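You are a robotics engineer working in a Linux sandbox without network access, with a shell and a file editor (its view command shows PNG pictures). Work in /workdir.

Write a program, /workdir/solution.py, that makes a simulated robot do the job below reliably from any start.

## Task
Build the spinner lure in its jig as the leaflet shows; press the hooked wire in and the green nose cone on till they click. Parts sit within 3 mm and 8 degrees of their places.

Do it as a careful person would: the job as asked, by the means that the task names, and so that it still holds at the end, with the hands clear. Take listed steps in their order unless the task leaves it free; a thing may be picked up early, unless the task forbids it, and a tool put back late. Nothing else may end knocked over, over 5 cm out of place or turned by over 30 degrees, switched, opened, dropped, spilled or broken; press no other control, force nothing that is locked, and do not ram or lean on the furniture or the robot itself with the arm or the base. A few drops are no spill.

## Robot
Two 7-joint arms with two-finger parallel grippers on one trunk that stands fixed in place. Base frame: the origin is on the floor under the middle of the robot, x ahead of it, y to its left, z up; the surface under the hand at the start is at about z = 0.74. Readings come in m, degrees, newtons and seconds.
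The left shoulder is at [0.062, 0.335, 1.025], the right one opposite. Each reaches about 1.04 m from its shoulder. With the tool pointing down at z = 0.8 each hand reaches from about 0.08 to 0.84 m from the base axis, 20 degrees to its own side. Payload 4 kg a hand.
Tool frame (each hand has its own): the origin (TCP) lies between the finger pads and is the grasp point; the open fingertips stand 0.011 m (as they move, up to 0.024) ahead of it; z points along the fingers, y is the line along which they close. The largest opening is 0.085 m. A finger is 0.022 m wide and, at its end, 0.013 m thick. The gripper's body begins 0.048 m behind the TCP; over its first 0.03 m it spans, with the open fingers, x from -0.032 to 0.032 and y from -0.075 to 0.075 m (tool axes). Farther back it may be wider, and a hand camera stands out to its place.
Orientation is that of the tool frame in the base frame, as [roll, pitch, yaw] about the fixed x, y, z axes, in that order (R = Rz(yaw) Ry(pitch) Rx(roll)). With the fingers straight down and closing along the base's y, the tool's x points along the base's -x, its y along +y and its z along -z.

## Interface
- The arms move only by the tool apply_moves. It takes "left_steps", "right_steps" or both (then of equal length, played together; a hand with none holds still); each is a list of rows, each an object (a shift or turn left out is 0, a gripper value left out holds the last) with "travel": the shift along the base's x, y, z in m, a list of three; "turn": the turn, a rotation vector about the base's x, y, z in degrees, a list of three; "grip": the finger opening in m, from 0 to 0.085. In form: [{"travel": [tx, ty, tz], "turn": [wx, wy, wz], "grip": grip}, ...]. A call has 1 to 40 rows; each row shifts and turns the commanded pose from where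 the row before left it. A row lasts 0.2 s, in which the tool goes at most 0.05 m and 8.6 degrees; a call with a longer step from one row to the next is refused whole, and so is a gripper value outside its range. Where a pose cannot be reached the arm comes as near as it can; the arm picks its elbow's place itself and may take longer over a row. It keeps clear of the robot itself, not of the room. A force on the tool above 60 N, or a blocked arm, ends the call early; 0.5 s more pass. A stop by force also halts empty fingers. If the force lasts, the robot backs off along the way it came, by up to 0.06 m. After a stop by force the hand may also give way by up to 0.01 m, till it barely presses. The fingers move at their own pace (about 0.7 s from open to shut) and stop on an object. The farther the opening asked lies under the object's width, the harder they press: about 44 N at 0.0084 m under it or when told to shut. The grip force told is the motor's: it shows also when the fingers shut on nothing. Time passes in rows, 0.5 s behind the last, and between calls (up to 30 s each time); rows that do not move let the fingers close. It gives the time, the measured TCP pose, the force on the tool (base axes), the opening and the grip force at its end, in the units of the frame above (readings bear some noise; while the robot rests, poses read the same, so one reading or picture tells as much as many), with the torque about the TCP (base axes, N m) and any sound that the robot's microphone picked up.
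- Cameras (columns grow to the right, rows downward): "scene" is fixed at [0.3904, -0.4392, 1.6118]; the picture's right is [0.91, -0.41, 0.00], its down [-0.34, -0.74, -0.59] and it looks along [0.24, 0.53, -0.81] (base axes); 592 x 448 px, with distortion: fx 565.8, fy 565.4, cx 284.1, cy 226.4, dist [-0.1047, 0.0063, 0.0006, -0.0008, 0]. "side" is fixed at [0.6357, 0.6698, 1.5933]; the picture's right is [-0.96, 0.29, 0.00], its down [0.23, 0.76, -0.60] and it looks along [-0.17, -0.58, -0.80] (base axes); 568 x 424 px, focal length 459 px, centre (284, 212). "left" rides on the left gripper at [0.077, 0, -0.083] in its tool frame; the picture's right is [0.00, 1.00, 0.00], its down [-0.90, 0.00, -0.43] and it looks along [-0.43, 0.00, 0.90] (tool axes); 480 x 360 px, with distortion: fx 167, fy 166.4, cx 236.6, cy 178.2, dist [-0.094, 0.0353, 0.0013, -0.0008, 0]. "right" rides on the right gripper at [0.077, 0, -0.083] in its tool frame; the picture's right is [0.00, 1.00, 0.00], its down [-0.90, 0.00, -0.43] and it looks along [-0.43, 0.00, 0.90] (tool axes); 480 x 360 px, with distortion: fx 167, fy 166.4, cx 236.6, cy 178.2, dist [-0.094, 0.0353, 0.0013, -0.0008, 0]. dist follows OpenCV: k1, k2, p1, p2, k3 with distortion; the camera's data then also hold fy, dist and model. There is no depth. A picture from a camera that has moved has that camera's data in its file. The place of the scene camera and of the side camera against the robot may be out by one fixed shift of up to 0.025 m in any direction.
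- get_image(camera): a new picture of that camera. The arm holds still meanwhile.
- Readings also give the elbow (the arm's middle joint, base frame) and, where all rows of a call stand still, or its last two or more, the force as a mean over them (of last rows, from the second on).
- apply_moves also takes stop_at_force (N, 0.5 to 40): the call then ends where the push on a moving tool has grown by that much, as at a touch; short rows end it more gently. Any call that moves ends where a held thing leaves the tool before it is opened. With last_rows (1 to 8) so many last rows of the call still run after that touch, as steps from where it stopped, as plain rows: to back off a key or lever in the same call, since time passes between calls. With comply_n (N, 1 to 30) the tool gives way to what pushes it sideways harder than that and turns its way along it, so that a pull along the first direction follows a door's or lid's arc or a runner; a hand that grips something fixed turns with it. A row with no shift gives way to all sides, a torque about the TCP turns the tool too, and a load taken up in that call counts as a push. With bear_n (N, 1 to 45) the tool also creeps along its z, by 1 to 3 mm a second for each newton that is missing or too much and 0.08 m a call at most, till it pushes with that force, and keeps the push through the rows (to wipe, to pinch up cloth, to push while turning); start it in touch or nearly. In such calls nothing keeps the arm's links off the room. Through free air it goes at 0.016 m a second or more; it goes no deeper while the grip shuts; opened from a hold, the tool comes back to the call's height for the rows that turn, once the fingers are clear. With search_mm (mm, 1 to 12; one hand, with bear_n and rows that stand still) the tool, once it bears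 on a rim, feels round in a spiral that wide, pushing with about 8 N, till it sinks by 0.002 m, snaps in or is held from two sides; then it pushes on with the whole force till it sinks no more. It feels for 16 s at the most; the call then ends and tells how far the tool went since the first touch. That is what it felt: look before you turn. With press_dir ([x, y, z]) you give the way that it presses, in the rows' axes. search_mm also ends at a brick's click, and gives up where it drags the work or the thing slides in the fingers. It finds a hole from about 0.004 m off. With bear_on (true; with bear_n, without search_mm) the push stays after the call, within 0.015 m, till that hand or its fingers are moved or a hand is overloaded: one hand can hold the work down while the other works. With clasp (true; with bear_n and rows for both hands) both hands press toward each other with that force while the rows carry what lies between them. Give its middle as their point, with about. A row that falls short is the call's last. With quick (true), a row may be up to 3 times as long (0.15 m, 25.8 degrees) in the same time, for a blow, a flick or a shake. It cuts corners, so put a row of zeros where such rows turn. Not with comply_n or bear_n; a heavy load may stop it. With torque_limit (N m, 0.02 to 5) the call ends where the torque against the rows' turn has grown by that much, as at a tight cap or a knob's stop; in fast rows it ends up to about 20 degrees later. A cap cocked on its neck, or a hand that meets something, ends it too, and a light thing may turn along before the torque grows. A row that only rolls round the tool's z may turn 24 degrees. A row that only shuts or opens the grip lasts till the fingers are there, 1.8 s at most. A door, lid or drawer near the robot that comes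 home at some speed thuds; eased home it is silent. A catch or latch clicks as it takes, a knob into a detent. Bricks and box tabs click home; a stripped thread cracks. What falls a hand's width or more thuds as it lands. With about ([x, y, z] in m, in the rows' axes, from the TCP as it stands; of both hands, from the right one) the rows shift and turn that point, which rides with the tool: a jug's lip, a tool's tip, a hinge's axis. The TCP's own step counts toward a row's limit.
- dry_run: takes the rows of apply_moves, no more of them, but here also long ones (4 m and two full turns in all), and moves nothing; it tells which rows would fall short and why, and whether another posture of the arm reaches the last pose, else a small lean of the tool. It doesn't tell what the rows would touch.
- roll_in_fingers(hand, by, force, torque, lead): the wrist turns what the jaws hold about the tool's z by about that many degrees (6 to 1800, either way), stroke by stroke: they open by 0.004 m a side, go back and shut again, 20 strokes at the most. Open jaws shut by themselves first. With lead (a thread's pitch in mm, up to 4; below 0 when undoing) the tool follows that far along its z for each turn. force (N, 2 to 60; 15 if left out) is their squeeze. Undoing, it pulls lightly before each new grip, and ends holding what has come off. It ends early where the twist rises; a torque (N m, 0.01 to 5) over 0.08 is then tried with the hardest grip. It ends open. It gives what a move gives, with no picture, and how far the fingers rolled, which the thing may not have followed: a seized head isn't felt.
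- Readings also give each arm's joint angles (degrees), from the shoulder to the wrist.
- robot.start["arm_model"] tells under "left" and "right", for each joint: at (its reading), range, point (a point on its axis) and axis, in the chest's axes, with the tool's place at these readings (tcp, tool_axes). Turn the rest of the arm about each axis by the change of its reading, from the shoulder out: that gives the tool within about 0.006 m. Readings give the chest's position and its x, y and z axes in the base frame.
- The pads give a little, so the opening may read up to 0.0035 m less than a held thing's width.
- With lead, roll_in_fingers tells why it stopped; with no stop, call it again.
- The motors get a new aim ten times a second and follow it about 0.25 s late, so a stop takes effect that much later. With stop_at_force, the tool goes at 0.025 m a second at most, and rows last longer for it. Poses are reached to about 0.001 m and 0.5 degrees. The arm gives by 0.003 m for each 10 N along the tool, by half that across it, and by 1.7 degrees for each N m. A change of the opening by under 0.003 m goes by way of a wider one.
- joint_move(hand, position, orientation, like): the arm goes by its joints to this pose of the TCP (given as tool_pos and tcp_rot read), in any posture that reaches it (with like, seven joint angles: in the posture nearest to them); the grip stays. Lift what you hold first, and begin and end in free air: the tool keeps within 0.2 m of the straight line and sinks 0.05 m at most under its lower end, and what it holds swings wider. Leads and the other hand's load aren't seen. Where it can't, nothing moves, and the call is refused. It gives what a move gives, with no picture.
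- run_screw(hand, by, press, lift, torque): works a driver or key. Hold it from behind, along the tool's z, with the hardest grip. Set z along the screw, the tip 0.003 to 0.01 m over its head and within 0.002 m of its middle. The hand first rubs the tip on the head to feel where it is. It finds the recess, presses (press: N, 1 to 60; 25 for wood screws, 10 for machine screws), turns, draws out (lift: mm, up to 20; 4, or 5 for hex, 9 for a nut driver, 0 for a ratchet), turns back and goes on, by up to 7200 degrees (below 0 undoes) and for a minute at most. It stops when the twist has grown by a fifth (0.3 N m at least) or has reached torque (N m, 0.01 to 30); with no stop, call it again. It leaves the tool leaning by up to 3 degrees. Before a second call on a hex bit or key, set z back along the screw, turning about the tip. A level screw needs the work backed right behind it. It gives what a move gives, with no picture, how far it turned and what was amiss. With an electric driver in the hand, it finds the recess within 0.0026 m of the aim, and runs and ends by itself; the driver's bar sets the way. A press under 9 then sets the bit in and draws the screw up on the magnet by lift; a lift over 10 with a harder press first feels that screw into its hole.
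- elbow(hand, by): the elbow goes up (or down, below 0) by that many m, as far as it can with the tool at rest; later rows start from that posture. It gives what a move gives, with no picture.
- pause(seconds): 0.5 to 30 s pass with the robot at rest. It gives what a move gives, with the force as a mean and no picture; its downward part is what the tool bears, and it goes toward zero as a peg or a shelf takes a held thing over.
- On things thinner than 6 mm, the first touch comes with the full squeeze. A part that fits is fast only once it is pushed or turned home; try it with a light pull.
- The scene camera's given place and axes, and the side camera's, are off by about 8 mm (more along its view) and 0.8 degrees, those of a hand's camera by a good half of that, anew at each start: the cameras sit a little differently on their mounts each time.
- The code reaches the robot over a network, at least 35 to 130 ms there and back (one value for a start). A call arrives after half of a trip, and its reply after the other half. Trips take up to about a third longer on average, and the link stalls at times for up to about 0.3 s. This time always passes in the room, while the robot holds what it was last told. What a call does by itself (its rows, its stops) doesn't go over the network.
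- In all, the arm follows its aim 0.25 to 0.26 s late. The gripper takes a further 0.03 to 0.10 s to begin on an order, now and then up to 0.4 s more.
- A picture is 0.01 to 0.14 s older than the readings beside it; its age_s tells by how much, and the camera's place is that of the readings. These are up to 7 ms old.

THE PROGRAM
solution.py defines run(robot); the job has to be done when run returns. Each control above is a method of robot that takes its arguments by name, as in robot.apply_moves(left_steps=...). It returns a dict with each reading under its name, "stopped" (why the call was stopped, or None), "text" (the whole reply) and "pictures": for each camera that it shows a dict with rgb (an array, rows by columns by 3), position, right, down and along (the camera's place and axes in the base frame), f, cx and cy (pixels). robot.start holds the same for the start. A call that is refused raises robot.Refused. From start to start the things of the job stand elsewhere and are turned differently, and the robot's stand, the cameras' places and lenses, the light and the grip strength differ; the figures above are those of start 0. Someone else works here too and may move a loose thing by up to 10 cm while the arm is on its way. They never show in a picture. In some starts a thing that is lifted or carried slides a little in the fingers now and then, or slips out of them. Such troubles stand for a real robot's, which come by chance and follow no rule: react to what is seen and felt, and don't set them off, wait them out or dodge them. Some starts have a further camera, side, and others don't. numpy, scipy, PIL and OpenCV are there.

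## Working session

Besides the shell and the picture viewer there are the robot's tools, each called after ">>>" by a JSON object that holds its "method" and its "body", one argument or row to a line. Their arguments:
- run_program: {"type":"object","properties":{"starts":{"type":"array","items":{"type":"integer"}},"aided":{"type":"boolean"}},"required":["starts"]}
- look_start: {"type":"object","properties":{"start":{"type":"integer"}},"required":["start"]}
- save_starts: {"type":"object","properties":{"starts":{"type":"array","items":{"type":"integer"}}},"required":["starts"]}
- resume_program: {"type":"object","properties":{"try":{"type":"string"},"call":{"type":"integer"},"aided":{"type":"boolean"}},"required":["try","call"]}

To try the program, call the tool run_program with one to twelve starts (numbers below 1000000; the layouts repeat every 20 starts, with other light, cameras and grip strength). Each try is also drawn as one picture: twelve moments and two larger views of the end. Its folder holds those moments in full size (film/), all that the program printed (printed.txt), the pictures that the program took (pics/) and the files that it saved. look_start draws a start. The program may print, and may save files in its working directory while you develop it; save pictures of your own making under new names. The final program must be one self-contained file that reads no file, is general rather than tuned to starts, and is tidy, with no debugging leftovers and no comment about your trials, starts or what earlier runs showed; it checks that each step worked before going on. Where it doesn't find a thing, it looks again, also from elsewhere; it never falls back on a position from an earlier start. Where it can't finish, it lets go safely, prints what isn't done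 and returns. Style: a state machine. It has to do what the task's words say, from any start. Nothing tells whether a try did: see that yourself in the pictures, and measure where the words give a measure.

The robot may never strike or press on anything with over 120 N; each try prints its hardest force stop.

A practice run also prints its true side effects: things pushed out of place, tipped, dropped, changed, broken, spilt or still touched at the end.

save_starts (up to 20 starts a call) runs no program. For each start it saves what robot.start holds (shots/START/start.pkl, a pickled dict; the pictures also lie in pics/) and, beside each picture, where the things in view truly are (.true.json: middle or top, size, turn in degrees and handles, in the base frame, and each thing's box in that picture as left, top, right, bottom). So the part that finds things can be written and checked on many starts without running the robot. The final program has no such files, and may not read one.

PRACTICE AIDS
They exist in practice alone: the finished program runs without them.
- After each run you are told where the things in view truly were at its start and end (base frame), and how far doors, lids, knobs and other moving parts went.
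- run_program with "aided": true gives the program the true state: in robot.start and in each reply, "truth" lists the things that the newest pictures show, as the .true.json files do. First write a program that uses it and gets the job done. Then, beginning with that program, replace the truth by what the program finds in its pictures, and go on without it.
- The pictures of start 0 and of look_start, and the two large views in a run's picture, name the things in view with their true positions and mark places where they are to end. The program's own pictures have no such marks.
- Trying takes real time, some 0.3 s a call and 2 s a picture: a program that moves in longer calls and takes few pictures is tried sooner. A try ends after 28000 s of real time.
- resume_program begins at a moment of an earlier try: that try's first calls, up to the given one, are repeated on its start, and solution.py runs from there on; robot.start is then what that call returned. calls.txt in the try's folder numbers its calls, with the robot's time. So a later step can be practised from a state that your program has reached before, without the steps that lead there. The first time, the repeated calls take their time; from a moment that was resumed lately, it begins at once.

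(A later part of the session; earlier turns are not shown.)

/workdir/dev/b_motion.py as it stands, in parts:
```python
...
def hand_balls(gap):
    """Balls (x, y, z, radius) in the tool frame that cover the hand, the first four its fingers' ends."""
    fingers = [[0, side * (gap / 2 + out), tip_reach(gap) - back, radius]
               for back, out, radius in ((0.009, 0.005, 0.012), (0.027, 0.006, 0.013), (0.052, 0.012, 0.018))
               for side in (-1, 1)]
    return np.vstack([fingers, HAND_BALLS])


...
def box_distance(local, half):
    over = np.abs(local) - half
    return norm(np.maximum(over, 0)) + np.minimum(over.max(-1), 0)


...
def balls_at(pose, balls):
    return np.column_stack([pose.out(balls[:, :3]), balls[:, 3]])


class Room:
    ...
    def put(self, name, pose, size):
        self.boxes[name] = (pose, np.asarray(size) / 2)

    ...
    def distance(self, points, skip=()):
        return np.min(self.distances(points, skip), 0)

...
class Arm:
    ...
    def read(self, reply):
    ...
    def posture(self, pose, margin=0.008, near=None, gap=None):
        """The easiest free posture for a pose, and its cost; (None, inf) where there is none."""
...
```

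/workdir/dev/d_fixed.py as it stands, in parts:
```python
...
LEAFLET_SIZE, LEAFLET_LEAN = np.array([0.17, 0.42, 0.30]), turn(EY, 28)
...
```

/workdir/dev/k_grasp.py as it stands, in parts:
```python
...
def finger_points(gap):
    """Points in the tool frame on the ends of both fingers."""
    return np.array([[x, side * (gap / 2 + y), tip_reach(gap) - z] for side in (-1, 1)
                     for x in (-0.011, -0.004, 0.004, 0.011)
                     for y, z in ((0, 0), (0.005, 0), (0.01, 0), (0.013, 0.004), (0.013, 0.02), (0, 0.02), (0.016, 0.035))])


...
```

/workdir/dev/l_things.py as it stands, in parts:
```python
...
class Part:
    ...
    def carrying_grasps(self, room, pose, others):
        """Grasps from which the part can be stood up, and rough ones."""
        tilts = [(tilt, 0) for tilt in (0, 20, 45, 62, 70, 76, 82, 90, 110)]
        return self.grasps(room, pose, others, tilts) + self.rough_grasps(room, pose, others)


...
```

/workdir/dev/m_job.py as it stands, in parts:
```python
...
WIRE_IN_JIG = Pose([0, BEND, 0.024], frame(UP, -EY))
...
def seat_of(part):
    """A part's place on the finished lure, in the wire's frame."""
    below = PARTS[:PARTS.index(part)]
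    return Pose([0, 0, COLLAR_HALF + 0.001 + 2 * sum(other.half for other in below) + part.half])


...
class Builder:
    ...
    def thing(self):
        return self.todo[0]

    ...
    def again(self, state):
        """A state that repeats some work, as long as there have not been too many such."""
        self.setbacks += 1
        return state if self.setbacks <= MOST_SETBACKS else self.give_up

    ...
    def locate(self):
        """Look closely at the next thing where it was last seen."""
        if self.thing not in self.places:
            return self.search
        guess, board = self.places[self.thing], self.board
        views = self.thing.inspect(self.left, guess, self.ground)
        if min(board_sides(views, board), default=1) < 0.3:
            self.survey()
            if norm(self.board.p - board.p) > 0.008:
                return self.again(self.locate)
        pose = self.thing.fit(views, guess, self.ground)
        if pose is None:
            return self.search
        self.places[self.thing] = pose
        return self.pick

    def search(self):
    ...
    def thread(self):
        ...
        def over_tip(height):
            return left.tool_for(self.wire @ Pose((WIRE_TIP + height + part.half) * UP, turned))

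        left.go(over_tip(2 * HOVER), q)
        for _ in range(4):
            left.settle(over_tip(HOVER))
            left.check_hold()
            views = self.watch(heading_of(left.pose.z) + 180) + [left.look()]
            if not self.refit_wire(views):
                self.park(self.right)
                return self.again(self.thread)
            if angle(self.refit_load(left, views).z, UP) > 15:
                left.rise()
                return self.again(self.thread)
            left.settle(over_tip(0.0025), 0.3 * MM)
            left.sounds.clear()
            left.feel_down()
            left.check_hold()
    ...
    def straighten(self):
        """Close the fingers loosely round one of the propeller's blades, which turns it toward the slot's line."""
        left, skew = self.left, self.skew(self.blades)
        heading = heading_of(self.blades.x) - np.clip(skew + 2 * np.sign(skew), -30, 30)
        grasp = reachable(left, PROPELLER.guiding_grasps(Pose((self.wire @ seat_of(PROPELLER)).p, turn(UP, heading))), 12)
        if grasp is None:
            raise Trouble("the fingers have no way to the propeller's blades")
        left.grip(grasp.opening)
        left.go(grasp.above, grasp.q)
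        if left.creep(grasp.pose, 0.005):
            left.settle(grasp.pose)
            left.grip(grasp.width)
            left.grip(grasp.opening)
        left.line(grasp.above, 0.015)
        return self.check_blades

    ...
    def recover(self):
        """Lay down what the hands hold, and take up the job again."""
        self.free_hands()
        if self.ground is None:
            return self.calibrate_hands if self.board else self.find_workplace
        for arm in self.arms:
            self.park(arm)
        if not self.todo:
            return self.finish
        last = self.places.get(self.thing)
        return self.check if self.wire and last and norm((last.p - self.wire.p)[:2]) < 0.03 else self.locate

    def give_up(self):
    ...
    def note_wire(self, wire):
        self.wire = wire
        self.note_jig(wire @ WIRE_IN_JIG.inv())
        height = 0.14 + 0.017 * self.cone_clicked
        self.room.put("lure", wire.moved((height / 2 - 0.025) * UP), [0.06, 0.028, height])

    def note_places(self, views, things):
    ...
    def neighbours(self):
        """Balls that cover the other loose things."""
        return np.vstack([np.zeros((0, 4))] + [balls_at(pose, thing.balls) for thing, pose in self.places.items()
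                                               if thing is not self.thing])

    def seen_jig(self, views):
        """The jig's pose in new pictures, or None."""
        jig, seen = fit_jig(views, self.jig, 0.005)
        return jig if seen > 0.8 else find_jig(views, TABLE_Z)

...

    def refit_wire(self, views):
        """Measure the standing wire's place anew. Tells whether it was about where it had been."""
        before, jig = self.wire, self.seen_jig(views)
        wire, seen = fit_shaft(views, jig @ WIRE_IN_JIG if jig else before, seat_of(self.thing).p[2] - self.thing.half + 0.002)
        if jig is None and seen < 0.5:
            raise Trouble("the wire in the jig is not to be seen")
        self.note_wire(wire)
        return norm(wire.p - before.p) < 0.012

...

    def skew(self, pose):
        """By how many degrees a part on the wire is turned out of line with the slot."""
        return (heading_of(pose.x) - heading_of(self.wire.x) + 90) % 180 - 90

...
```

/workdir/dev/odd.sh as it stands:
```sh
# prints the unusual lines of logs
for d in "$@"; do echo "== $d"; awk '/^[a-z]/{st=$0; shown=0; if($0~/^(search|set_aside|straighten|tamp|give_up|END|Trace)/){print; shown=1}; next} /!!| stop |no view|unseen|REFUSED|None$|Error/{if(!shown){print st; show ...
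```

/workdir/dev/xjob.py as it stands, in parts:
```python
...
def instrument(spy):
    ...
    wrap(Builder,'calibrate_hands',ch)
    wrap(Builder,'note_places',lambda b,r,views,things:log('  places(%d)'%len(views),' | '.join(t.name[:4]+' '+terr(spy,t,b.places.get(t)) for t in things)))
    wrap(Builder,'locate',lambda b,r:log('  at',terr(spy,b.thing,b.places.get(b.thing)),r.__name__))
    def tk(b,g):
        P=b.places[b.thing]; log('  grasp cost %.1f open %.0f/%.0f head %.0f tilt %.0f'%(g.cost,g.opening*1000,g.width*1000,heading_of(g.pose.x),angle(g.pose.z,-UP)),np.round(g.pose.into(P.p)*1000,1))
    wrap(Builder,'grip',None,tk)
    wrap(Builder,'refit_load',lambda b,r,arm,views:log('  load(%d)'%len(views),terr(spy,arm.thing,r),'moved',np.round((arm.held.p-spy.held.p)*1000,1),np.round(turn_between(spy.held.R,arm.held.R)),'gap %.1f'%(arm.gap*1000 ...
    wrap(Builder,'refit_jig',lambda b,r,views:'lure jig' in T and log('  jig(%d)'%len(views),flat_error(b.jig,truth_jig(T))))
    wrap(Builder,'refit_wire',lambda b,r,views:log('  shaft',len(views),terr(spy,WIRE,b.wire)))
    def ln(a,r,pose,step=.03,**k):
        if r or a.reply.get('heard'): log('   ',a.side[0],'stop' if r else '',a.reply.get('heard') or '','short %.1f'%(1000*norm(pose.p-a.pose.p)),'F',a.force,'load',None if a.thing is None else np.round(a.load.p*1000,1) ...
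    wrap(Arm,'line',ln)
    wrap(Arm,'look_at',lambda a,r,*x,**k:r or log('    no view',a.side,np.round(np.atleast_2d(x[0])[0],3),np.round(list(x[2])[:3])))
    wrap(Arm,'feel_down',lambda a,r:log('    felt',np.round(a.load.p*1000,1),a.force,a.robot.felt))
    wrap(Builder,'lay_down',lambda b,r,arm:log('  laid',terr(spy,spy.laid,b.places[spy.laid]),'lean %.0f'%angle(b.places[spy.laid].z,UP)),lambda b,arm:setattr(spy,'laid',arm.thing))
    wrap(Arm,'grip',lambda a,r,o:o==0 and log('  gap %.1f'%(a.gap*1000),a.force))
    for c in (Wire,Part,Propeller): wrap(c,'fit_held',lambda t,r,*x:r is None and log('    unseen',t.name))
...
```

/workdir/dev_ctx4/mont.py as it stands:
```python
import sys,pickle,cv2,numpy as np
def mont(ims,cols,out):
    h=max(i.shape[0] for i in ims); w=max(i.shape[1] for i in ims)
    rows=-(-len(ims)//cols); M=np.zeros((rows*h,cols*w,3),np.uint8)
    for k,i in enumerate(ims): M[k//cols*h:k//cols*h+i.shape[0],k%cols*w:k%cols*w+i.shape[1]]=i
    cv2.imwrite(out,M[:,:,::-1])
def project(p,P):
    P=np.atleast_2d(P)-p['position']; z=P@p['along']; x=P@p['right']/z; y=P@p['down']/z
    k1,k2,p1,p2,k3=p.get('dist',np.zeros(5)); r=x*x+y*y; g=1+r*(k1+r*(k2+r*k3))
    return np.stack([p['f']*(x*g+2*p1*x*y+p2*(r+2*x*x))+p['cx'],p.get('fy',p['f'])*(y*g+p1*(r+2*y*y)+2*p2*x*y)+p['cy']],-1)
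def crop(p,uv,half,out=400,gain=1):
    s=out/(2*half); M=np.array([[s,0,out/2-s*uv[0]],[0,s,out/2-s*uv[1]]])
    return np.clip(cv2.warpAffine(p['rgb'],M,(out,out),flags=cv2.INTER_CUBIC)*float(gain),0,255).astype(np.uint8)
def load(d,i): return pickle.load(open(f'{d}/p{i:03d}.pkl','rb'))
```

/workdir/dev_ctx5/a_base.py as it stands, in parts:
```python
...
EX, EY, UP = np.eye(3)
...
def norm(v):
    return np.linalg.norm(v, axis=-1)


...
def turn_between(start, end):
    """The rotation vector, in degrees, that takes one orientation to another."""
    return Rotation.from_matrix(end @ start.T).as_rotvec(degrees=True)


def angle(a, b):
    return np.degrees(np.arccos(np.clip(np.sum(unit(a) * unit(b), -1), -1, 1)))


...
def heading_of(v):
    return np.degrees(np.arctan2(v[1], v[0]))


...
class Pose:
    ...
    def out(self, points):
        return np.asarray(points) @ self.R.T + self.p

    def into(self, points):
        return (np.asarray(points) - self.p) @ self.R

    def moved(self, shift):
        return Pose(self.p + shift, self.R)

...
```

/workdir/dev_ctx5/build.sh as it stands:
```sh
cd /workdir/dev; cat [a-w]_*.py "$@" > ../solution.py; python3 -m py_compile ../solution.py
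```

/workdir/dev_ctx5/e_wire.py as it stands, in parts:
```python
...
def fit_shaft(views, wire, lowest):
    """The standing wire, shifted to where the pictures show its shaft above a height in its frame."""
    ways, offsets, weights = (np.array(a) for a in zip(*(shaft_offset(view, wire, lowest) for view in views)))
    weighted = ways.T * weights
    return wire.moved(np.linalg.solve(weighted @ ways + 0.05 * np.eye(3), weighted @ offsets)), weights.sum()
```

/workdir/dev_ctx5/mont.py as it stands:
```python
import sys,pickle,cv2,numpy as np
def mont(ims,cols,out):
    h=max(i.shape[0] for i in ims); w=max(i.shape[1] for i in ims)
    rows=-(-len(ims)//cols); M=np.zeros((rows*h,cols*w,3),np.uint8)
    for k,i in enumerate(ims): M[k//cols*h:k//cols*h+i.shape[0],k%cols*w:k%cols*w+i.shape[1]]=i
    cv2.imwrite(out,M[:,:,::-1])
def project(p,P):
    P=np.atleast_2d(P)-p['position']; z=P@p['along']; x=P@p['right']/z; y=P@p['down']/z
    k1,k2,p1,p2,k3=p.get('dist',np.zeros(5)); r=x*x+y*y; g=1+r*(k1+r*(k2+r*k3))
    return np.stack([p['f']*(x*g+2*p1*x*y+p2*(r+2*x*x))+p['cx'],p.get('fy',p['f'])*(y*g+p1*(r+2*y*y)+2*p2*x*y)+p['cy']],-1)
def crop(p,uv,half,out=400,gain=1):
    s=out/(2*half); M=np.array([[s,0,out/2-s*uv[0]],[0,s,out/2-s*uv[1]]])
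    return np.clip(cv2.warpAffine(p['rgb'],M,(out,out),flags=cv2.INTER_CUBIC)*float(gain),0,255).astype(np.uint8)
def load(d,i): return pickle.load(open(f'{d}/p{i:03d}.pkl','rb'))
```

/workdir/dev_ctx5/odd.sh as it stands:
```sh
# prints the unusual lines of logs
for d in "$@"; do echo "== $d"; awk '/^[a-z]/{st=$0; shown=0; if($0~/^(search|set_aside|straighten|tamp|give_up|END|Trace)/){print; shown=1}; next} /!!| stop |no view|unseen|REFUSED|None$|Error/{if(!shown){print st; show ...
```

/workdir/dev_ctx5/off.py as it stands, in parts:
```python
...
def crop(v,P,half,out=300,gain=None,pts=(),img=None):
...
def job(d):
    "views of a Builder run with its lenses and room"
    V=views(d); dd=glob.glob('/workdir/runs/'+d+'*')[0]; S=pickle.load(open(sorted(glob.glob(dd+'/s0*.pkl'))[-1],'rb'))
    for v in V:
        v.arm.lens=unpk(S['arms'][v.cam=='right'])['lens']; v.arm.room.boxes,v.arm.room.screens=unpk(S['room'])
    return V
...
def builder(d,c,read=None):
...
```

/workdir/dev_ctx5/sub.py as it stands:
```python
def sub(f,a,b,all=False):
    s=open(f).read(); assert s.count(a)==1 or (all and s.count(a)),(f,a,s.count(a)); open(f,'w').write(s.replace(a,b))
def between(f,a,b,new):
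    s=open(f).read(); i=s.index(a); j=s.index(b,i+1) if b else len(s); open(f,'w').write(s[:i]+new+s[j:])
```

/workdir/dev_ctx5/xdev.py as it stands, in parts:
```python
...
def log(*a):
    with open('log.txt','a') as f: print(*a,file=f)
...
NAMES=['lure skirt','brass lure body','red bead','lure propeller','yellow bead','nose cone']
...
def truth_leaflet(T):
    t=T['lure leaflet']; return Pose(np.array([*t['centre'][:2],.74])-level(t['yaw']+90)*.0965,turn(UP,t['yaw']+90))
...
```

```bash
cd /workdir/runs && cat > /tmp/t3.py <<'EOF'
exec(open('/workdir/dev/off.py').read())
V=job('023_start65'); ims=[]
for v in V[:30]:
    T=v.truth; print(v.i,v.tag,v.cam,[T[n]['yaw'] for n in NAMES],T['nose cone']['centre'])
for i in (0,1,4,5,26,27,28,29): ims.append(crop(V[i],np.array(V[i].truth['lure propeller']['centre'])+[0,0,.015],.05,300))
mont(ims,4,'/tmp/m.png')
EOF
python3 /tmp/t3.py
```

```text
0 check_blades:nose cone left [-68.0, 173.0, -167.0, -78.0, -75.0, -101.0] [0.411, -0.151, 0.935]
1 check_blades:nose cone right [-68.0, 173.0, -167.0, -78.0, -75.0, -101.0] [0.411, -0.151, 0.935]
2 check_blades:nose cone left [-68.0, 173.0, -167.0, -78.0, -75.0, -101.0] [0.411, -0.151, 0.935]
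3 check_blades:nose cone right [-68.0, 173.0, -167.0, -78.0, -75.0, -101.0] [0.411, -0.151, 0.935]
4 check_blades:nose cone left [-68.0, 173.0, -178.0, -88.0, -84.0, -101.0] [0.411, -0.151, 0.935]
5 check_blades:nose cone right [-68.0, 173.0, -178.0, -88.0, -84.0, -101.0] [0.411, -0.151, 0.935]
6 check_blades:nose cone left [-68.0, 173.0, -178.0, -88.0, -84.0, -101.0] [0.411, -0.151, 0.935]
7 check_blades:nose cone right [-68.0, 173.0, -178.0, -88.0, -84.0, -101.0] [0.411, -0.151, 0.935]
8 check_blades:nose cone left [-68.0, 173.0, 156.0, -114.0, -109.0, -101.0] [0.411, -0.151, 0.935]
9 check_blades:nose cone right [-68.0, 173.0, 156.0, -114.0, -109.0, -101.0] [0.411, -0.151, 0.935]
10 check_blades:nose cone left [-68.0, 173.0, 156.0, -114.0, -109.0, -101.0] [0.411, -0.151, 0.935]
11 check_blades:nose cone right [-68.0, 173.0, 156.0, -114.0, -109.0, -101.0] [0.411, -0.151, 0.935]
12 check_blades:nose cone left [-68.0, 173.0, -179.0, -89.0, -85.0, -101.0] [0.411, -0.151, 0.935]
13 check_blades:nose cone right [-68.0, 173.0, -179.0, -89.0, -85.0, -101.0] [0.411, -0.151, 0.935]
14 check_blades:nose cone left [-68.0, 173.0, -179.0, -89.0, -85.0, -101.0] [0.411, -0.151, 0.935]
15 check_blades:nose cone right [-68.0, 173.0, -179.0, -89.0, -85.0, -101.0] [0.411, -0.151, 0.935]
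16 check_blades:nose cone left [-68.0, 173.0, -167.0, -77.0, -74.0, -101.0] [0.411, -0.151, 0.935]
17 check_blades:nose cone right [-68.0, 173.0, -167.0, -77.0, -74.0, -101.0] [0.411, -0.151, 0.935]
18 check_blades:nose cone left [-68.0, 173.0, -167.0, -77.0, -74.0, -101.0] [0.411, -0.151, 0.935]
19 check_blades:nose cone right [-68.0, 173.0, -167.0, -77.0, -74.0, -101.0] [0.411, -0.151, 0.935]
20 check_blades:nose cone left [-68.0, 173.0, -177.0, -87.0, -84.0, -101.0] [0.411, -0.151, 0.935]
21 check_blades:nose cone right [-68.0, 173.0, -177.0, -87.0, -84.0, -101.0] [0.411, -0.151, 0.935]
22 check_blades:nose cone left [-68.0, 173.0, -177.0, -87.0, -84.0, -101.0] [0.411, -0.151, 0.935]
23 check_blades:nose cone right [-68.0, 173.0, -177.0, -87.0, -84.0, -101.0] [0.411, -0.151, 0.935]
24 check_blades:nose cone left [-68.0, 173.0, -148.0, -58.0, -55.0, -101.0] [0.411, -0.151, 0.935]
25 check_blades:nose cone right [-68.0, 173.0, -148.0, -58.0, -55.0, -101.0] [0.411, -0.151, 0.935]
26 check:nose cone right [-68.0, 173.0, -148.0, -58.0, -55.0, -101.0] [0.411, -0.151, 0.935]
27 check:nose cone left [-68.0, 173.0, -148.0, -58.0, -55.0, -101.0] [0.411, -0.151, 0.935]
28 check:nose cone right [-68.0, 173.0, -148.0, -58.0, -55.0, -101.0] [0.411, -0.151, 0.935]
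29 check:nose cone right [-68.0, 173.0, -148.0, -58.0, -55.0, -101.0] [0.411, -0.151, 0.935]
```

View /tmp/m.png

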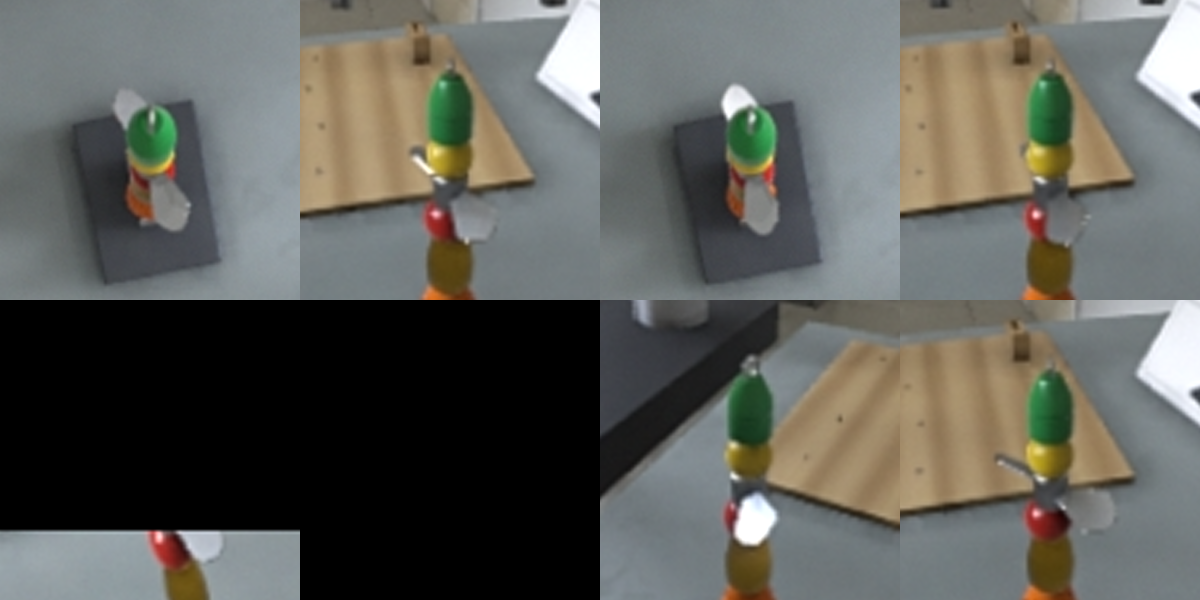

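```bash
cd /workdir/dev && cat > /tmp/ed.py <<'EOF'
exec(open('/workdir/dev/sub.py').read())
sub('m_job.py','''        height = 0.14 + 0.017 * self.cone_clicked
        self.room.put("lure", wire.moved((height / 2 - 0.025) * UP), [0.06, 0.028, height])
''','''        self.room.put("lure", wire.moved(0.035 * UP), [0.06, 0.028, 0.12])
        self.room.put("tip", wire.moved((0.1 + 0.017 * self.cone_clicked) * UP), [0.02, 0.02, 0.03])
''')
sub('m_job.py','skew + 2 * np.sign(skew)','skew + 1.5 * np.sign(skew)')
sub('m_job.py','''    def refit_wire(self, views):
        """Measure the standing wire's place anew. Tells whether it was about where it had been."""
        before, jig = self.wire, self.seen_jig(views)
        wire, seen = fit_shaft(views, jig @ WIRE_IN_JIG if jig else before, seat_of(self.thing).p[2] - self.thing.half + 0.002)
''','''    def refit_wire(self, views, bare):
        """Measure the place of the standing wire, which is bare above a height. Tells whether it has about stayed."""
        before, jig = self.wire, self.seen_jig(views)
        wire, seen = fit_shaft(views, jig @ WIRE_IN_JIG if jig else before, bare + 0.002)
''')
sub('m_job.py','''            if not self.refit_wire(views):''','''            if not self.refit_wire(views, seat_of(part).p[2] - part.half):''')
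sub('m_job.py','''            self.refit_wire(views)
''','''            self.refit_wire(views, seat_of(part).p[2] + part.half)
''')
sub('m_job.py','''        self.places[self.thing] = pose
        return self.pick
''','''        self.places[self.thing] = pose
        return self.again(self.check) if self.near_wire(0.008) else self.pick
''')
sub('m_job.py','''        last = self.places.get(self.thing)
        return self.check if self.wire and last and norm((last.p - self.wire.p)[:2]) < 0.03 else self.locate
''','''        return self.check if self.near_wire(0.03) else self.locate
''')
sub('m_job.py','''    def skew(self, pose):''','''    def near_wire(self, within):
        """Whether the next part was last seen on the standing wire, or near it."""
        pose = self.places.get(self.thing)
        return bool(self.wire and pose and pose.p[2] > self.wire.p[2] and norm((pose.p - self.wire.p)[:2]) < within)

    def skew(self, pose):''')
sub('xjob.py',"lambda b,r,views:log('  shaft'","lambda b,r,views,bare:log('  shaft'")
EOF
python3 /tmp/ed.py; sed -i "s/^RESUME=.*/RESUME=None/" xjob.py; sh build.sh xdev.py xjob.py
```

```text
(no output)
```

>>> {"method": "run_program", "body": {
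  "starts": [51,70,73,76,77,79],
  "aided": true
}}

```text
start 51: the program ran to its end; ended at 1096 s after 594 calls; force stops 0; side effects: none; picture: runs/024_start51/film.png
truly, at the start (base frame, m): lure skirt middle [0.593, 0.202, 0.753], turned -178.0 degrees; brass lure body middle [0.28, 0.266, 0.754], turned 154.0 degrees; red bead middle [0.351, 0.178, 0.757], turned 11.0 degrees; lure propeller middle [0.52, 0.124, 0.756], turned 168.0 degrees; yellow bead middle [0.522, -0.028, 0.748], turned 69.0 degrees; hooked wire middle [0.408, -0.016, 0.748], turned 111.0 degrees; nose cone middle [0.391, 0.055, 0.763], turned 36.0 degrees; lure jig middle [0.41, -0.215, 0.766], turned -90.0 degrees; lure parts board middle [0.42, 0.145, 0.761], turned -90.0 degrees; red beaded hook middle [0.509, -0.512, 0.756], turned -76.0 degrees; lure leaflet middle [0.758, 0.029, 0.873], turned -79.0 degrees; blue beaded hook middle [0.412, -0.526, 0.756], turned -96.0 degrees; yellow beaded hook middle [0.327, -0.508, 0.756], turned -82.0 degrees
truly, at the end (base frame, m): lure skirt middle [0.41, -0.201, 0.837], turned 171.0 degrees; brass lure body middle [0.411, -0.2, 0.864], turned -129.0 degrees; red bead middle [0.41, -0.201, 0.885], turned 52.0 degrees; lure propeller middle [0.41, -0.201, 0.9], turned 94.0 degrees; yellow bead middle [0.411, -0.201, 0.913], turned -139.0 degrees; hooked wire middle [0.411, -0.211, 0.843], turned -87.0 degrees; nose cone middle [0.411, -0.2, 0.935], turned 94.0 degrees; blue beaded hook middle [0.412, -0.526, 0.756], turned -96.0 degrees; yellow beaded hook middle [0.327, -0.508, 0.756], turned -82.0 degrees; red beaded hook middle [0.509, -0.512, 0.756], turned -76.0 degrees; yellow rig braid middle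 [0.341, -0.613, 0.75]; blue rig braid middle [0.421, -0.628, 0.75]; rig parts board middle [0.42, -0.625, 0.747], turned -90.0 degrees; red rig braid middle [0.508, -0.619, 0.75]; yellow lead weight middle [0.346, -0.697, 0.757], turned -104.0 degrees; lure jig middle [0.411, -0.213, 0.766], turned -88.0 degrees
The hooked wire is in place.
Setback: the orange skirt no longer lies where it was seen.
The orange skirt is in place.
The brass body is in place.
Setback: the red bead does not go onto the wire.
The red bead is in place.
The propeller is in place.
The yellow bead is in place.
The nose cone is in place.
The lure is built.

start 70: the program ran to its end; ended at 1411 s after 708 calls; force stops 0; side effects: none; picture: runs/024_start70/film.png
truly, at the start (base frame, m): lure skirt middle [0.663, 0.026, 0.753], turned -14.0 degrees; brass lure body middle [0.521, 0.086, 0.763], turned -129.0 degrees; red bead middle [0.368, 0.216, 0.747], turned 113.0 degrees; lure propeller middle [0.47, 0.125, 0.756], turned -8.0 degrees; yellow bead middle [0.623, 0.046, 0.755], turned -93.0 degrees; hooked wire middle [0.676, 0.301, 0.746], turned -34.0 degrees; nose cone middle [0.667, 0.174, 0.754], turned -54.0 degrees; lure jig middle [0.51, -0.215, 0.766], turned -90.0 degrees; lure parts board middle [0.52, 0.145, 0.761], turned -90.0 degrees; lure leaflet middle [0.851, -0.034, 0.873], turned -104.0 degrees; red beaded hook middle [0.609, -0.512, 0.756], turned -76.0 degrees; yellow beaded hook middle [0.427, -0.508, 0.756], turned -82.0 degrees; blue beaded hook middle [0.512, -0.525, 0.756], turned -96.0 degrees
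truly, at the end (base frame, m): lure skirt middle [0.51, -0.202, 0.837], turned -102.0 degrees; brass lure body middle [0.51, -0.202, 0.864], turned -110.0 degrees; red bead middle [0.511, -0.202, 0.885], turned 161.0 degrees; lure propeller middle [0.511, -0.202, 0.9], turned 89.0 degrees; yellow bead middle [0.51, -0.202, 0.913], turned -155.0 degrees; hooked wire middle [0.51, -0.213, 0.843], turned -90.0 degrees; nose cone middle [0.539, -0.147, 0.748], turned 111.0 degrees; lure jig middle [0.51, -0.215, 0.766], turned -90.0 degrees; yellow beaded hook middle [0.427, -0.508, 0.756], turned -82.0 degrees; blue beaded hook middle [0.512, -0.525, 0.756], turned -96.0 degrees; yellow rig braid middle [0.441, -0.613, 0.75]; lure parts board middle [0.52, 0.145, 0.761], turned -90.0 degrees; rig parts board middle [0.52, -0.625, 0.747], turned -90.0 degrees; lure leaflet middle [0.863, -0.035, 0.873], turned -101.0 degrees; red beaded hook middle [0.609, -0.512, 0.756], turned -76.0 degrees; yellow lead weight middle [0.446, -0.697, 0.757], turned -104.0 degrees
The hooked wire is in place.
The orange skirt is in place.
The brass body is in place.
The red bead is in place.
The propeller is in place.
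Setback: the yellow bead has left the left hand.
Setback: the fingers met something over the yellow bead.
Setback: the fingers met something over the yellow bead.
The yellow bead is in place.
Setback: the left arm was stopped: stopped (left hand): the held thing left the tool; the commanded pose is now the measured one.
Setback: the left arm was stopped: stopped (left hand): the held thing left the tool; the commanded pose is now the measured one.
Setback: the fingers have no way to the nose cone.
Setback: the fingers have no way to the nose cone.
Setback: the fingers have no way to the nose cone.
Setback: the fingers have no way to the nose cone.
Setback: the fingers have no way to the nose cone.
Setback: the fingers have no way to the nose cone.
Setback: the fingers have no way to the nose cone.
Setback: the fingers have no way to the nose cone.
Not done: fitting the nose cone.

start 73: the program ran to its end; ended at 771 s after 389 calls; force stops 0; side effects: none; picture: runs/024_start73/film.png
truly, at the start (base frame, m): lure skirt middle [0.389, 0.264, 0.762], turned -14.0 degrees; brass lure body middle [0.464, 0.176, 0.763], turned 57.0 degrees; red bead middle [0.444, 0.256, 0.756], turned 89.0 degrees; lure propeller middle [0.362, 0.161, 0.756], turned 161.0 degrees; yellow bead middle [0.225, 0.196, 0.746], turned -150.0 degrees; hooked wire middle [0.537, 0.058, 0.743], turned 0.0 degrees; nose cone middle [0.458, 0.386, 0.754], turned 16.0 degrees; lure jig middle [0.36, -0.165, 0.766], turned -90.0 degrees; lure parts board middle [0.37, 0.195, 0.761], turned -90.0 degrees; lure leaflet middle [0.729, -0.065, 0.873], turned -84.0 degrees
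truly, at the end (base frame, m): lure skirt middle [0.361, -0.15, 0.837], turned 36.0 degrees; brass lure body middle [0.361, -0.151, 0.864], turned 76.0 degrees; red bead middle [0.361, -0.151, 0.885], turned -117.0 degrees; lure propeller middle [0.361, -0.151, 0.9], turned -87.0 degrees; yellow bead middle [0.361, -0.151, 0.913], turned -36.0 degrees; hooked wire middle [0.361, -0.162, 0.843], turned -89.0 degrees; nose cone middle [0.361, -0.151, 0.935], turned 92.0 degrees; blue beaded hook middle [0.362, -0.476, 0.756], turned -96.0 degrees; red beaded hook middle [0.459, -0.462, 0.756], turned -76.0 degrees; yellow beaded hook middle [0.277, -0.458, 0.756], turned -82.0 degrees; blue rig braid middle [0.37, -0.578, 0.75]; rig parts board middle [0.37, -0.575, 0.747], turned -90.0 degrees; red rig braid middle [0.458, -0.569, 0.75]; yellow rig braid middle [0.29, -0.563, 0.75]; yellow lead weight middle [0.296, -0.647, 0.757], turned -104.0 degrees; lure parts board middle [0.368, 0.198, 0.761], turned -89.0 degrees
The hooked wire is in place.
The orange skirt is in place.
The brass body is in place.
The red bead is in place.
The propeller is in place.
Setback: the left hand has no proper hold of the yellow bead.
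The yellow bead is in place.
The nose cone is in place.
The lure is built.

start 76: the program ran to its end; ended at 719 s after 400 calls; force stops 0; side effects: none; picture: runs/024_start76/film.png
truly, at the start (base frame, m): lure skirt middle [0.226, 0.252, 0.753], turned -114.0 degrees; brass lure body middle [0.51, 0.001, 0.754], turned 39.0 degrees; red bead middle [0.274, 0.326, 0.747], turned 94.0 degrees; lure propeller middle [0.52, 0.059, 0.747], turned 76.0 degrees; yellow bead middle [0.349, 0.033, 0.755], turned -65.0 degrees; hooked wire middle [0.252, 0.052, 0.75], turned 105.0 degrees; nose cone middle [0.383, 0.008, 0.763], turned -135.0 degrees; lure jig middle [0.36, -0.215, 0.766], turned -90.0 degrees; red beaded hook middle [0.459, -0.512, 0.756], turned -76.0 degrees; blue beaded hook middle [0.362, -0.526, 0.756], turned -96.0 degrees; red rig braid middle [0.458, -0.619, 0.75]; yellow beaded hook middle [0.277, -0.508, 0.756], turned -82.0 degrees; lure parts board middle [0.37, 0.145, 0.761], turned -90.0 degrees; rig parts board middle [0.37, -0.625, 0.747], turned -90.0 degrees; blue rig braid middle [0.37, -0.628, 0.75]; lure leaflet middle [0.698, 0.081, 0.873], turned -75.0 degrees
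truly, at the end (base frame, m): lure skirt middle [0.359, -0.202, 0.837], turned -12.0 degrees; brass lure body middle [0.36, -0.202, 0.864], turned 73.0 degrees; red bead middle [0.36, -0.202, 0.885], turned 132.0 degrees; lure propeller middle [0.359, -0.202, 0.9], turned 91.0 degrees; yellow bead middle [0.36, -0.202, 0.913], turned -20.0 degrees; hooked wire middle [0.36, -0.213, 0.843], turned -89.0 degrees; nose cone middle [0.36, -0.202, 0.935], turned -88.0 degrees; blue beaded hook middle [0.362, -0.526, 0.756], turned -96.0 degrees; red beaded hook middle [0.459, -0.512, 0.756], turned -76.0 degrees; yellow beaded hook middle [0.277, -0.508, 0.756], turned -82.0 degrees; blue rig braid middle [0.37, -0.628, 0.75]; rig parts board middle [0.37, -0.625, 0.747], turned -90.0 degrees; red rig braid middle [0.458, -0.619, 0.75]; yellow rig braid middle [0.29, -0.613, 0.75]; yellow lead weight middle [0.296, -0.697, 0.757], turned -104.0 degrees; lure jig middle [0.36, -0.215, 0.766], turned -90.0 degrees
The hooked wire is in place.
The orange skirt is in place.
The brass body is in place.
The red bead is in place.
Setback: the left arm was stopped: stopped (left hand): the held thing left the tool; the commanded pose is now the measured one.
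The propeller is in place.
The yellow bead is in place.
The nose cone is in place.
The lure is built.

start 77: the program ran to its end; ended at 821 s after 453 calls; force stops 0; side effects: none; picture: runs/024_start77/film.png
truly, at the start (base frame, m): lure skirt middle [0.661, 0.038, 0.762], turned -82.0 degrees; brass lure body middle [0.409, -0.104, 0.754], turned 129.0 degrees; red bead middle [0.481, -0.026, 0.756], turned -138.0 degrees; lure propeller middle [0.362, 0.057, 0.747], turned 163.0 degrees; yellow bead middle [0.595, 0.251, 0.746], turned -179.0 degrees; hooked wire middle [0.464, 0.042, 0.75], turned -59.0 degrees; nose cone middle [0.652, 0.092, 0.763], turned -112.0 degrees; lure parts board middle [0.552, 0.057, 0.761], turned -84.0 degrees; lure jig middle [0.51, -0.315, 0.766], turned -90.0 degrees; lure leaflet middle [0.848, -0.067, 0.873], turned -80.0 degrees
truly, at the end (base frame, m): lure skirt middle [0.511, -0.301, 0.837], turned -82.0 degrees; brass lure body middle [0.511, -0.301, 0.864], turned 167.0 degrees; red bead middle [0.512, -0.301, 0.885], turned -107.0 degrees; lure propeller middle [0.511, -0.301, 0.9], turned -88.0 degrees; yellow bead middle [0.511, -0.301, 0.913], turned -159.0 degrees; hooked wire middle [0.511, -0.312, 0.843], turned -90.0 degrees; nose cone middle [0.511, -0.301, 0.935], turned 90.0 degrees; yellow beaded hook middle [0.427, -0.608, 0.756], turned -82.0 degrees; blue beaded hook middle [0.512, -0.626, 0.756], turned -96.0 degrees; yellow rig braid middle [0.44, -0.713, 0.75]; blue rig braid middle [0.52, -0.728, 0.75]; rig parts board middle [0.52, -0.725, 0.747], turned -90.0 degrees; red beaded hook middle [0.609, -0.612, 0.756], turned -76.0 degrees; yellow lead weight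 middle [0.446, -0.797, 0.757], turned -104.0 degrees; red rig braid middle [0.608, -0.719, 0.75]; lure jig middle [0.511, -0.314, 0.766], turned -90.0 degrees
The hooked wire is in place.
The orange skirt is in place.
The brass body is in place.
The red bead is in place.
Setback: the left hand has no proper hold of the propeller.
The propeller is in place.
The yellow bead is in place.
Setback: the left arm was stopped: stopped (left hand): the held thing left the tool; the commanded pose is now the measured one.
The nose cone is in place.
The lure is built.

start 79: the program ran to its end; ended at 706 s after 377 calls; force stops 0; side effects: none; picture: runs/024_start79/film.png
truly, at the start (base frame, m): lure skirt middle [0.404, -0.03, 0.753], turned 84.0 degrees; brass lure body middle [0.489, 0.201, 0.763], turned 36.0 degrees; red bead middle [0.554, 0.159, 0.747], turned 45.0 degrees; lure propeller middle [0.624, 0.205, 0.747], turned -1.0 degrees; yellow bead middle [0.425, 0.021, 0.755], turned -152.0 degrees; hooked wire middle [0.315, 0.063, 0.749], turned 164.0 degrees; nose cone middle [0.256, 0.078, 0.754], turned 146.0 degrees; lure jig middle [0.41, -0.215, 0.766], turned -90.0 degrees; lure parts board middle [0.42, 0.145, 0.761], turned -90.0 degrees; red beaded hook middle [0.509, -0.512, 0.756], turned -76.0 degrees; lure leaflet middle [0.765, -0.04, 0.873], turned -95.0 degrees; blue beaded hook middle [0.412, -0.526, 0.756], turned -96.0 degrees; yellow beaded hook middle [0.327, -0.508, 0.756], turned -82.0 degrees
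truly, at the end (base frame, m): lure skirt middle [0.41, -0.201, 0.837], turned 103.0 degrees; brass lure body middle [0.411, -0.202, 0.864], turned -141.0 degrees; red bead middle [0.411, -0.202, 0.885], turned -74.0 degrees; lure propeller middle [0.41, -0.201, 0.9], turned -91.0 degrees; yellow bead middle [0.41, -0.201, 0.913], turned -122.0 degrees; hooked wire middle [0.411, -0.212, 0.843], turned -91.0 degrees; nose cone middle [0.411, -0.201, 0.935], turned -87.0 degrees; blue beaded hook middle [0.412, -0.526, 0.756], turned -96.0 degrees; yellow beaded hook middle [0.327, -0.508, 0.756], turned -82.0 degrees; red beaded hook middle [0.509, -0.512, 0.756], turned -76.0 degrees; yellow rig braid middle [0.34, -0.613, 0.75]; blue rig braid middle [0.42, -0.628, 0.75]; rig parts board middle [0.42, -0.625, 0.747], turned -90.0 degrees; red rig braid middle [0.508, -0.619, 0.75]; yellow lead weight middle [0.346, -0.697, 0.757], turned -104.0 degrees; lure jig middle [0.411, -0.214, 0.766], turned -90.0 degrees
The hooked wire is in place.
The orange skirt is in place.
The brass body is in place.
The red bead is in place.
The propeller is in place.
The yellow bead is in place.
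The nose cone is in place.
The lure is built.
```

```bash
cd /workdir/runs && W=130 sh ../dev/odd.sh 024_start51 024_start73 024_start76 024_start77 024_start79; awk '/^locate:yellow/{p=1} p' 024_start70/log.txt | cut -c1-140 | head -120
```

```text
== 024_start51
insert:hooked wire c68 p18 t153
    REFUSED joint_move left it found no way there; nothing moved
pick:orange skirt c113 p23 t248
    unseen orange skirt
  !! the orange skirt no longer lies where it was seen
search:orange skirt c126 p26 t276
thread:red bead c250 p51 t493
  !! the red bead does not go onto the wire
set_aside:red bead c345 p74 t678
set_aside:nose cone c514 p105 t964
    l stop  short 1.9 F [-0.3 -0.8  0.8] load [430.9  22.4 762.4] 
== 024_start73
calibrate_hands:hooked wire c6 p4 t18
    no view left [0.37  0.115 0.749] [-25 -37 -13]
insert:hooked wire c65 p17 t148
    no view left [ 0.352 -0.173  0.818] [-131. -143. -119.]
thread:orange skirt c114 p22 t254
    unseen orange skirt
pick:yellow bead c270 p55 t554
  !! the left hand has no proper hold of the yellow bead
search:yellow bead c292 p58 t598
    no view left [0.225 0.197 0.74 ] [-20 -45   5]
== 024_start76
thread:propeller c235 p48 t452
  !! the left arm was stopped: stopped (left hand): the held thing left the tool; the commanded pose is now the measured one
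search:propeller c244 p50 t474
thread:propeller c275 p56 t540
    unseen propeller
== 024_start77
hand_over:hooked wire c45 p15 t119
    REFUSED joint_move left it found no way there; nothing moved
pick:propeller c228 p47 t433
  !! the left hand has no proper hold of the propeller
search:propeller c250 p50 t473
thread:nose cone c355 p74 t658
  !! the left arm was stopped: stopped (left hand): the held thing left the tool; the commanded pose is now the measured one
search:nose cone c364 p76 t677
== 024_start79
check:brass body c178 p35 t371
    unseen brass body
  seated None None None
locate:yellow bead c293 p58 t526 cpu67
  at [ 45.2 -30.5   2. ] tilt 0/0 search
search:yellow bead c297 p60 t532 cpu69
  places(3) yell [-1.1  1.4  0.8] tilt 0/0
locate:yellow bead c304 p63 t545 cpu71
  at [-0.8  0.5  0.5] tilt 0/0 pick
pick:yellow bead c309 p65 t555 cpu73
  grasp cost 0.4 open 32/16 head -90 tilt 38 [-7.8 -0.  20.4]
  gap 15.6 [-0.5 -0.2  0.5]
thread:yellow bead c322 p66 t576 cpu75
  !! the yellow bead has left the left hand
recover:yellow bead c328 p66 t584 cpu75
check:yellow bead c331 p66 t591 cpu75
    unseen yellow bead
  seated None None None
  shaft 3 [ 0.3  0.2 -0. ] dir 0.0 tilt 0.0 roll 0
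    unseen yellow bead
  seated None None None
locate:yellow bead c340 p71 t606 cpu77
  at [-217.8 -104.8  204. ] tilt 0/136 search
search:yellow bead c345 p73 t619 cpu79
  places(3) yell [-7.1 -1.4  6.8] tilt 28/136
locate:yellow bead c352 p76 t632 cpu80
  at [-0.2  0.   0.9] tilt 50/136 pick
pick:yellow bead c364 p79 t651 cpu82
set_aside:yellow bead c364 p79 t651 cpu82
  grasp cost 7.3 open 32/16 head -60 tilt 25 [-5.6 -0.  18.2]
    l stop  short 22.6 F [ 0.9 -0.4  0.3] load None 
    l stop  short 16.6 F [ 0.1 -1.1 -0.1] load None 
  !! the fingers met something over the yellow bead
recover:yellow bead c372 p80 t670 cpu87
locate:yellow bead c376 p80 t679 cpu87
  at [-0.9  0.4  1.2] tilt 52/136 pick
pick:yellow bead c386 p83 t705 cpu89
set_aside:yellow bead c386 p83 t705 cpu89
  grasp cost 11.1 open 32/16 head -60 tilt 25 [-5.4 -0.  18. ]
    l stop  short 12.2 F [ 0.8 -0.1 -0.3] load None 
    l stop  short 7.4 F [ 0.6 -0.9 -1. ] load None 
  !! the fingers met something over the yellow bead
recover:yellow bead c392 p84 t726 cpu96
locate:yellow bead c397 p84 t737 cpu96
  at [-0.8  0.5  1.4] tilt 50/136 pick
pick:yellow bead c407 p87 t763 cpu98
set_aside:yellow bead c407 p87 t763 cpu98
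  grasp cost 12.5 open 32/16 head -60 tilt 25 [-5.2 -0.  17.8]
    l stop  short 3.4 F [ 0.5  0.8 -0.7] load None 
    l stop  short 5.2 F [-0.2 -0.6  0.6] load None 
  gap 15.6 [0.5 0.5 0.5]
  laid [-1.6  1.3  3. ] tilt 27/135 lean 27
locate:yellow bead c430 p88 t807 cpu106
  at [-0.3  0.4  0.1] tilt 50/135 pick
pick:yellow bead c438 p91 t822 cpu109
  grasp cost 1.0 open 32/16 head 30 tilt 0 [-7.2  0.  19.8]
  gap 15.0 [-0.1 -0.6 -1.1]
thread:yellow bead c451 p92 t837 cpu109
    REFUSED joint_move left it found no way there; nothing moved
    REFUSED joint_move left it found no way there; nothing moved
    REFUSED joint_move left it found no way there; nothing moved
  shaft 3 [ 0.3  0.2 -0. ] dir 0.2 tilt 0.0 roll 0
  load(3) [ 0.8  1.5 -0.1] tilt 18/173 moved [-0.5 -0.7 -3.6] [ 4. 18.  4.] gap 15.0
thread:yellow bead c468 p95 t868 cpu111
    no view right [ 0.51  -0.202  0.93 ] [28. 40. 52.]
  shaft 2 [ 0.6 -1.  -0. ] dir 0.3 tilt 0.0 roll 0
  load(2) [0.4 1.  0.2] tilt 0/167 moved [-0.4  0.3  0.2] [0. 0. 0.] gap 15.0
    felt [ 510.1 -201.   929. ] [ 1.9 -1.5  0. ] ('stopped in row 1 (left hand): it sank and bears again, or is held from two sides; the com
slide_down:yellow bead c483 p97 t889 cpu111
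    l stop  short 13.9 F [-0.5 -0.3  0.2] load [ 510.3 -201.3  928.9] 
    l stop  short 13.7 F [-0.9  0.   0.1] load [ 510.5 -201.3  928.7] 
    l stop  short 13.3 F [-0.3  0.7  1.6] load [ 510.5 -201.2  928.4] 
check:yellow bead c489 p97 t896 cpu111
  seated [-0.   0.1  0.3] tilt 0/180 False [-1.1 -0.6 -0.2]
  TRUE [0.51, -0.202, 0.913] -155.0 180 jig [0.51, -0.215] -90.0
next_thing:yellow bead c491 p99 t896 cpu112
locate:nose cone c492 p99 t899 cpu112
  at [ 0.1 -0.2 -0.5] tilt 0/0 yaw 1 pick
pick:nose cone c499 p101 t913 cpu114
  grasp cost 0.0 open 31/15 head -68 tilt 38 [-5.1  0.  17.1]
  gap 14.3 [ 0.  -0.3  0.3]
thread:nose cone c508 p102 t937 cpu116
  !! the left arm was stopped: stopped (left hand): the held thing left the tool; the commanded pose is now the measured one
recover:nose cone c510 p102 t939 cpu116
locate:nose cone c513 p102 t946 cpu116
  at [  5.7 -37.8 169.3] tilt 2/90 yaw -79 search
search:nose cone c518 p104 t958 cpu118
  places(3) nose [ 0.1 -2.8 -0.4] tilt 64/90 yaw -1
locate:nose cone c525 p107 t972 cpu119
  at [-0.  -3.1  1.6] tilt 83/90 yaw -2 pick
pick:nose cone c532 p110 t983 cpu121
set_aside:nose cone c532 p110 t983 cpu121
  grasp cost 3.1 open 31/15 head 96 tilt 7 [-3.6  0.  18.8]
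  gap 14.5 [-0.7  0.  -1.1]
    l stop  short 7.2 F [ 0.5 -0.2  1.3] load [579.8  35.9 767.8] 
  laid [-0.2  0.9  7.8] tilt 21/0 yaw -79 lean 21
locate:nose cone c551 p111 t1021 cpu126
  at [ 0.2 -0.  -0.5] tilt 0/0 yaw -2 pick
pick:nose cone c559 p113 t1034 cpu129
  grasp cost 0.1 open 31/15 head 14 tilt 38 [-5.3  0.  17.3]
  gap 14.5 [-1.1  0.5  1. ]
thread:nose cone c571 p114 t1051 cpu130
  !! the left arm was stopped: stopped (left hand): the held thing left the tool; the commanded pose is now the measured one
recover:nose cone c572 p114 t1053 cpu131
locate:nose cone c576 p114 t1063 cpu131
  at [ 49.4 123.4 103.4] tilt 7/90 yaw 66 search
search:nose cone c581 p116 t1075 cpu134
  places(3) nose [ 1.8  0.3 -0.1] tilt 101/90 yaw -15
locate:nose cone c588 p119 t1092 cpu135
  at [2.6 1.  0.6] tilt 88/90 yaw 2 pick
pick:nose cone c599 p122 t1116 cpu137
set_aside:nose cone c599 p122 t1116 cpu137
  !! the fingers have no way to the nose cone
recover:nose cone c599 p122 t1116 cpu140
locate:nose cone c602 p122 t1130 cpu140
  at [2.6 1.2 0.8] tilt 88/90 yaw 3 pick
pick:nose cone c614 p125 t1158 cpu144
set_aside:nose cone c614 p125 t1158 cpu144
  !! the fingers have no way to the nose cone
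recover:nose cone c614 p125 t1158 cpu147
locate:nose cone c617 p125 t1171 cpu147
  at [2.6 1.1 0.5] tilt 89/90 yaw 2 pick
pick:nose cone c629 p128 t1201 cpu151
```

```bash
cd /workdir/runs && cat > /tmp/t3.py <<'EOF'
exec(open('/workdir/dev/off.py').read())
exec(open('/workdir/dev/t_time.txt').read()); timeline('024_start70')
b,T=builder('024_start70',364); P=b.places[b.thing]; print(P.p,P.z)
TL=truth_leaflet(T); print('true leaflet',TL.p,heading_of(TL.x),'bead in leaflet frame',TL.into(P.p))
TB=TL@Pose(LEAFLET_LEAN@(LEAFLET_SIZE*[.5,0,.5]),LEAFLET_LEAN)
for n,(p,h) in b.room.screens.items(): print(n,np.round(TB.into(p.p)*1000),turn_between(TB.R,p.R), 'bead dist',box_distance(p.into(P.p),h))
G=b.thing.carrying_grasps(b.room,P,b.neighbours())
for g in sorted(G,key=lambda g:g.cost)[:14]:
    pts=g.pose.out(finger_points(g.opening)); hb=balls_at(g.pose,hand_balls(g.opening)[4:])
    print('%.1f head %.0f tilt %.0f open %.0f'%(g.cost,heading_of(g.pose.x),angle(g.pose.z,-UP),g.opening*1000),np.round(g.pose.into(P.p)*1000,1),'model %.1f true %.1f'%(1000*b.room.distance(pts,('parts',)).min(),1000*box_distance(TB.into(pts),LEAFLET_SIZE/2).min()),'hand %.1f'%(1000*(box_distance(TB.into(hb[:,:3]),LEAFLET_SIZE/2)-hb[:,3]).min()),b.left.posture(g.above,.002,gap=g.opening)[1])
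V=job('024_start70'); ims=[crop(V[i],P.p,.06,400) for i in (76,77,78,79)]
c=V[121].truth['nose cone']['centre']; ims+=[crop(V[i],c,.08,400) for i in (118,119,120,121)]
mont(ims,4,'/tmp/m.png')
EOF
python3 /tmp/t3.py
```

```text
024_start70 p024 locate:orange skirt t234 ['hooked wire [ 0.511 -0.213  0.896]->[ 0.51  -0.213  0.843]']
024_start70 p080 locate:yellow bead t687 ['lure leaflet [ 0.851 -0.034  0.873]->[ 0.855 -0.034  0.873]']
024_start70 p088 locate:yellow bead t812 ['lure leaflet [ 0.858 -0.034  0.873]->[ 0.863 -0.035  0.873]']
[ 0.7278 -0.097   0.7489] [0.0589 0.7667 0.6393]
true leaflet [ 0.7574 -0.0107  0.74  ] -13.999999999999998 bead in leaflet frame [-0.0078 -0.0909  0.0089]
leaflet 0 [17. -1.  9.] [0.     0.     0.7329] bead dist 0.023270800274622375
0.3 head 86 tilt 5 open 32 [-7.3 -0.  19.9] model -1.8 true -14.0 hand -25.1 inf
0.6 head 86 tilt 20 open 27 [-6.9  0.  19.5] model -0.8 true -13.1 hand -30.2 inf
0.6 head 86 tilt 12 open 27 [-7.1  0.  19.7] model -0.4 true -12.7 hand -27.9 inf
0.6 head 86 tilt 26 open 27 [-6.6 -0.  19.2] model -1.2 true -13.4 hand -32.4 inf
0.7 head -94 tilt 50 open 27 [-5.9 -0.  18.5] model -1.4 true -12.5 hand -29.6 0.11047559120174902
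0.7 head 86 tilt 32 open 27 [-6.3  0.  18.9] model -1.6 true -13.8 hand -35.0 inf
0.8 head -90 tilt 25 open 32 [-5.6 -0.  18.2] model -1.9 true -14.0 hand -23.6 inf
1.0 head 86 tilt 40 open 27 [-5.9  0.  18.5] model -2.0 true -13.6 hand -38.8 inf
1.1 head 86 tilt 60 open 23 [-5.6  0.  18.2] model -0.8 true -12.2 hand -49.4 inf
1.3 head 90 tilt 25 open 27 [-5.6 -0.  18.2] model -1.8 true -14.0 hand -33.7 inf
1.6 head -90 tilt 0 open 23 [ 0.   0.  16.4] model -1.4 true -13.6 hand -27.6 inf
1.6 head 90 tilt 0 open 23 [ 0.   0.  16.4] model -1.4 true -13.6 hand -27.6 inf
1.8 head 75 tilt 25 open 27 [-5.6 -0.  18.2] model -1.4 true -13.7 hand -29.6 inf
1.9 head -105 tilt 0 open 27 [ 0.   0.  16.4] model -1.6 true -13.7 hand -28.9 inf
```

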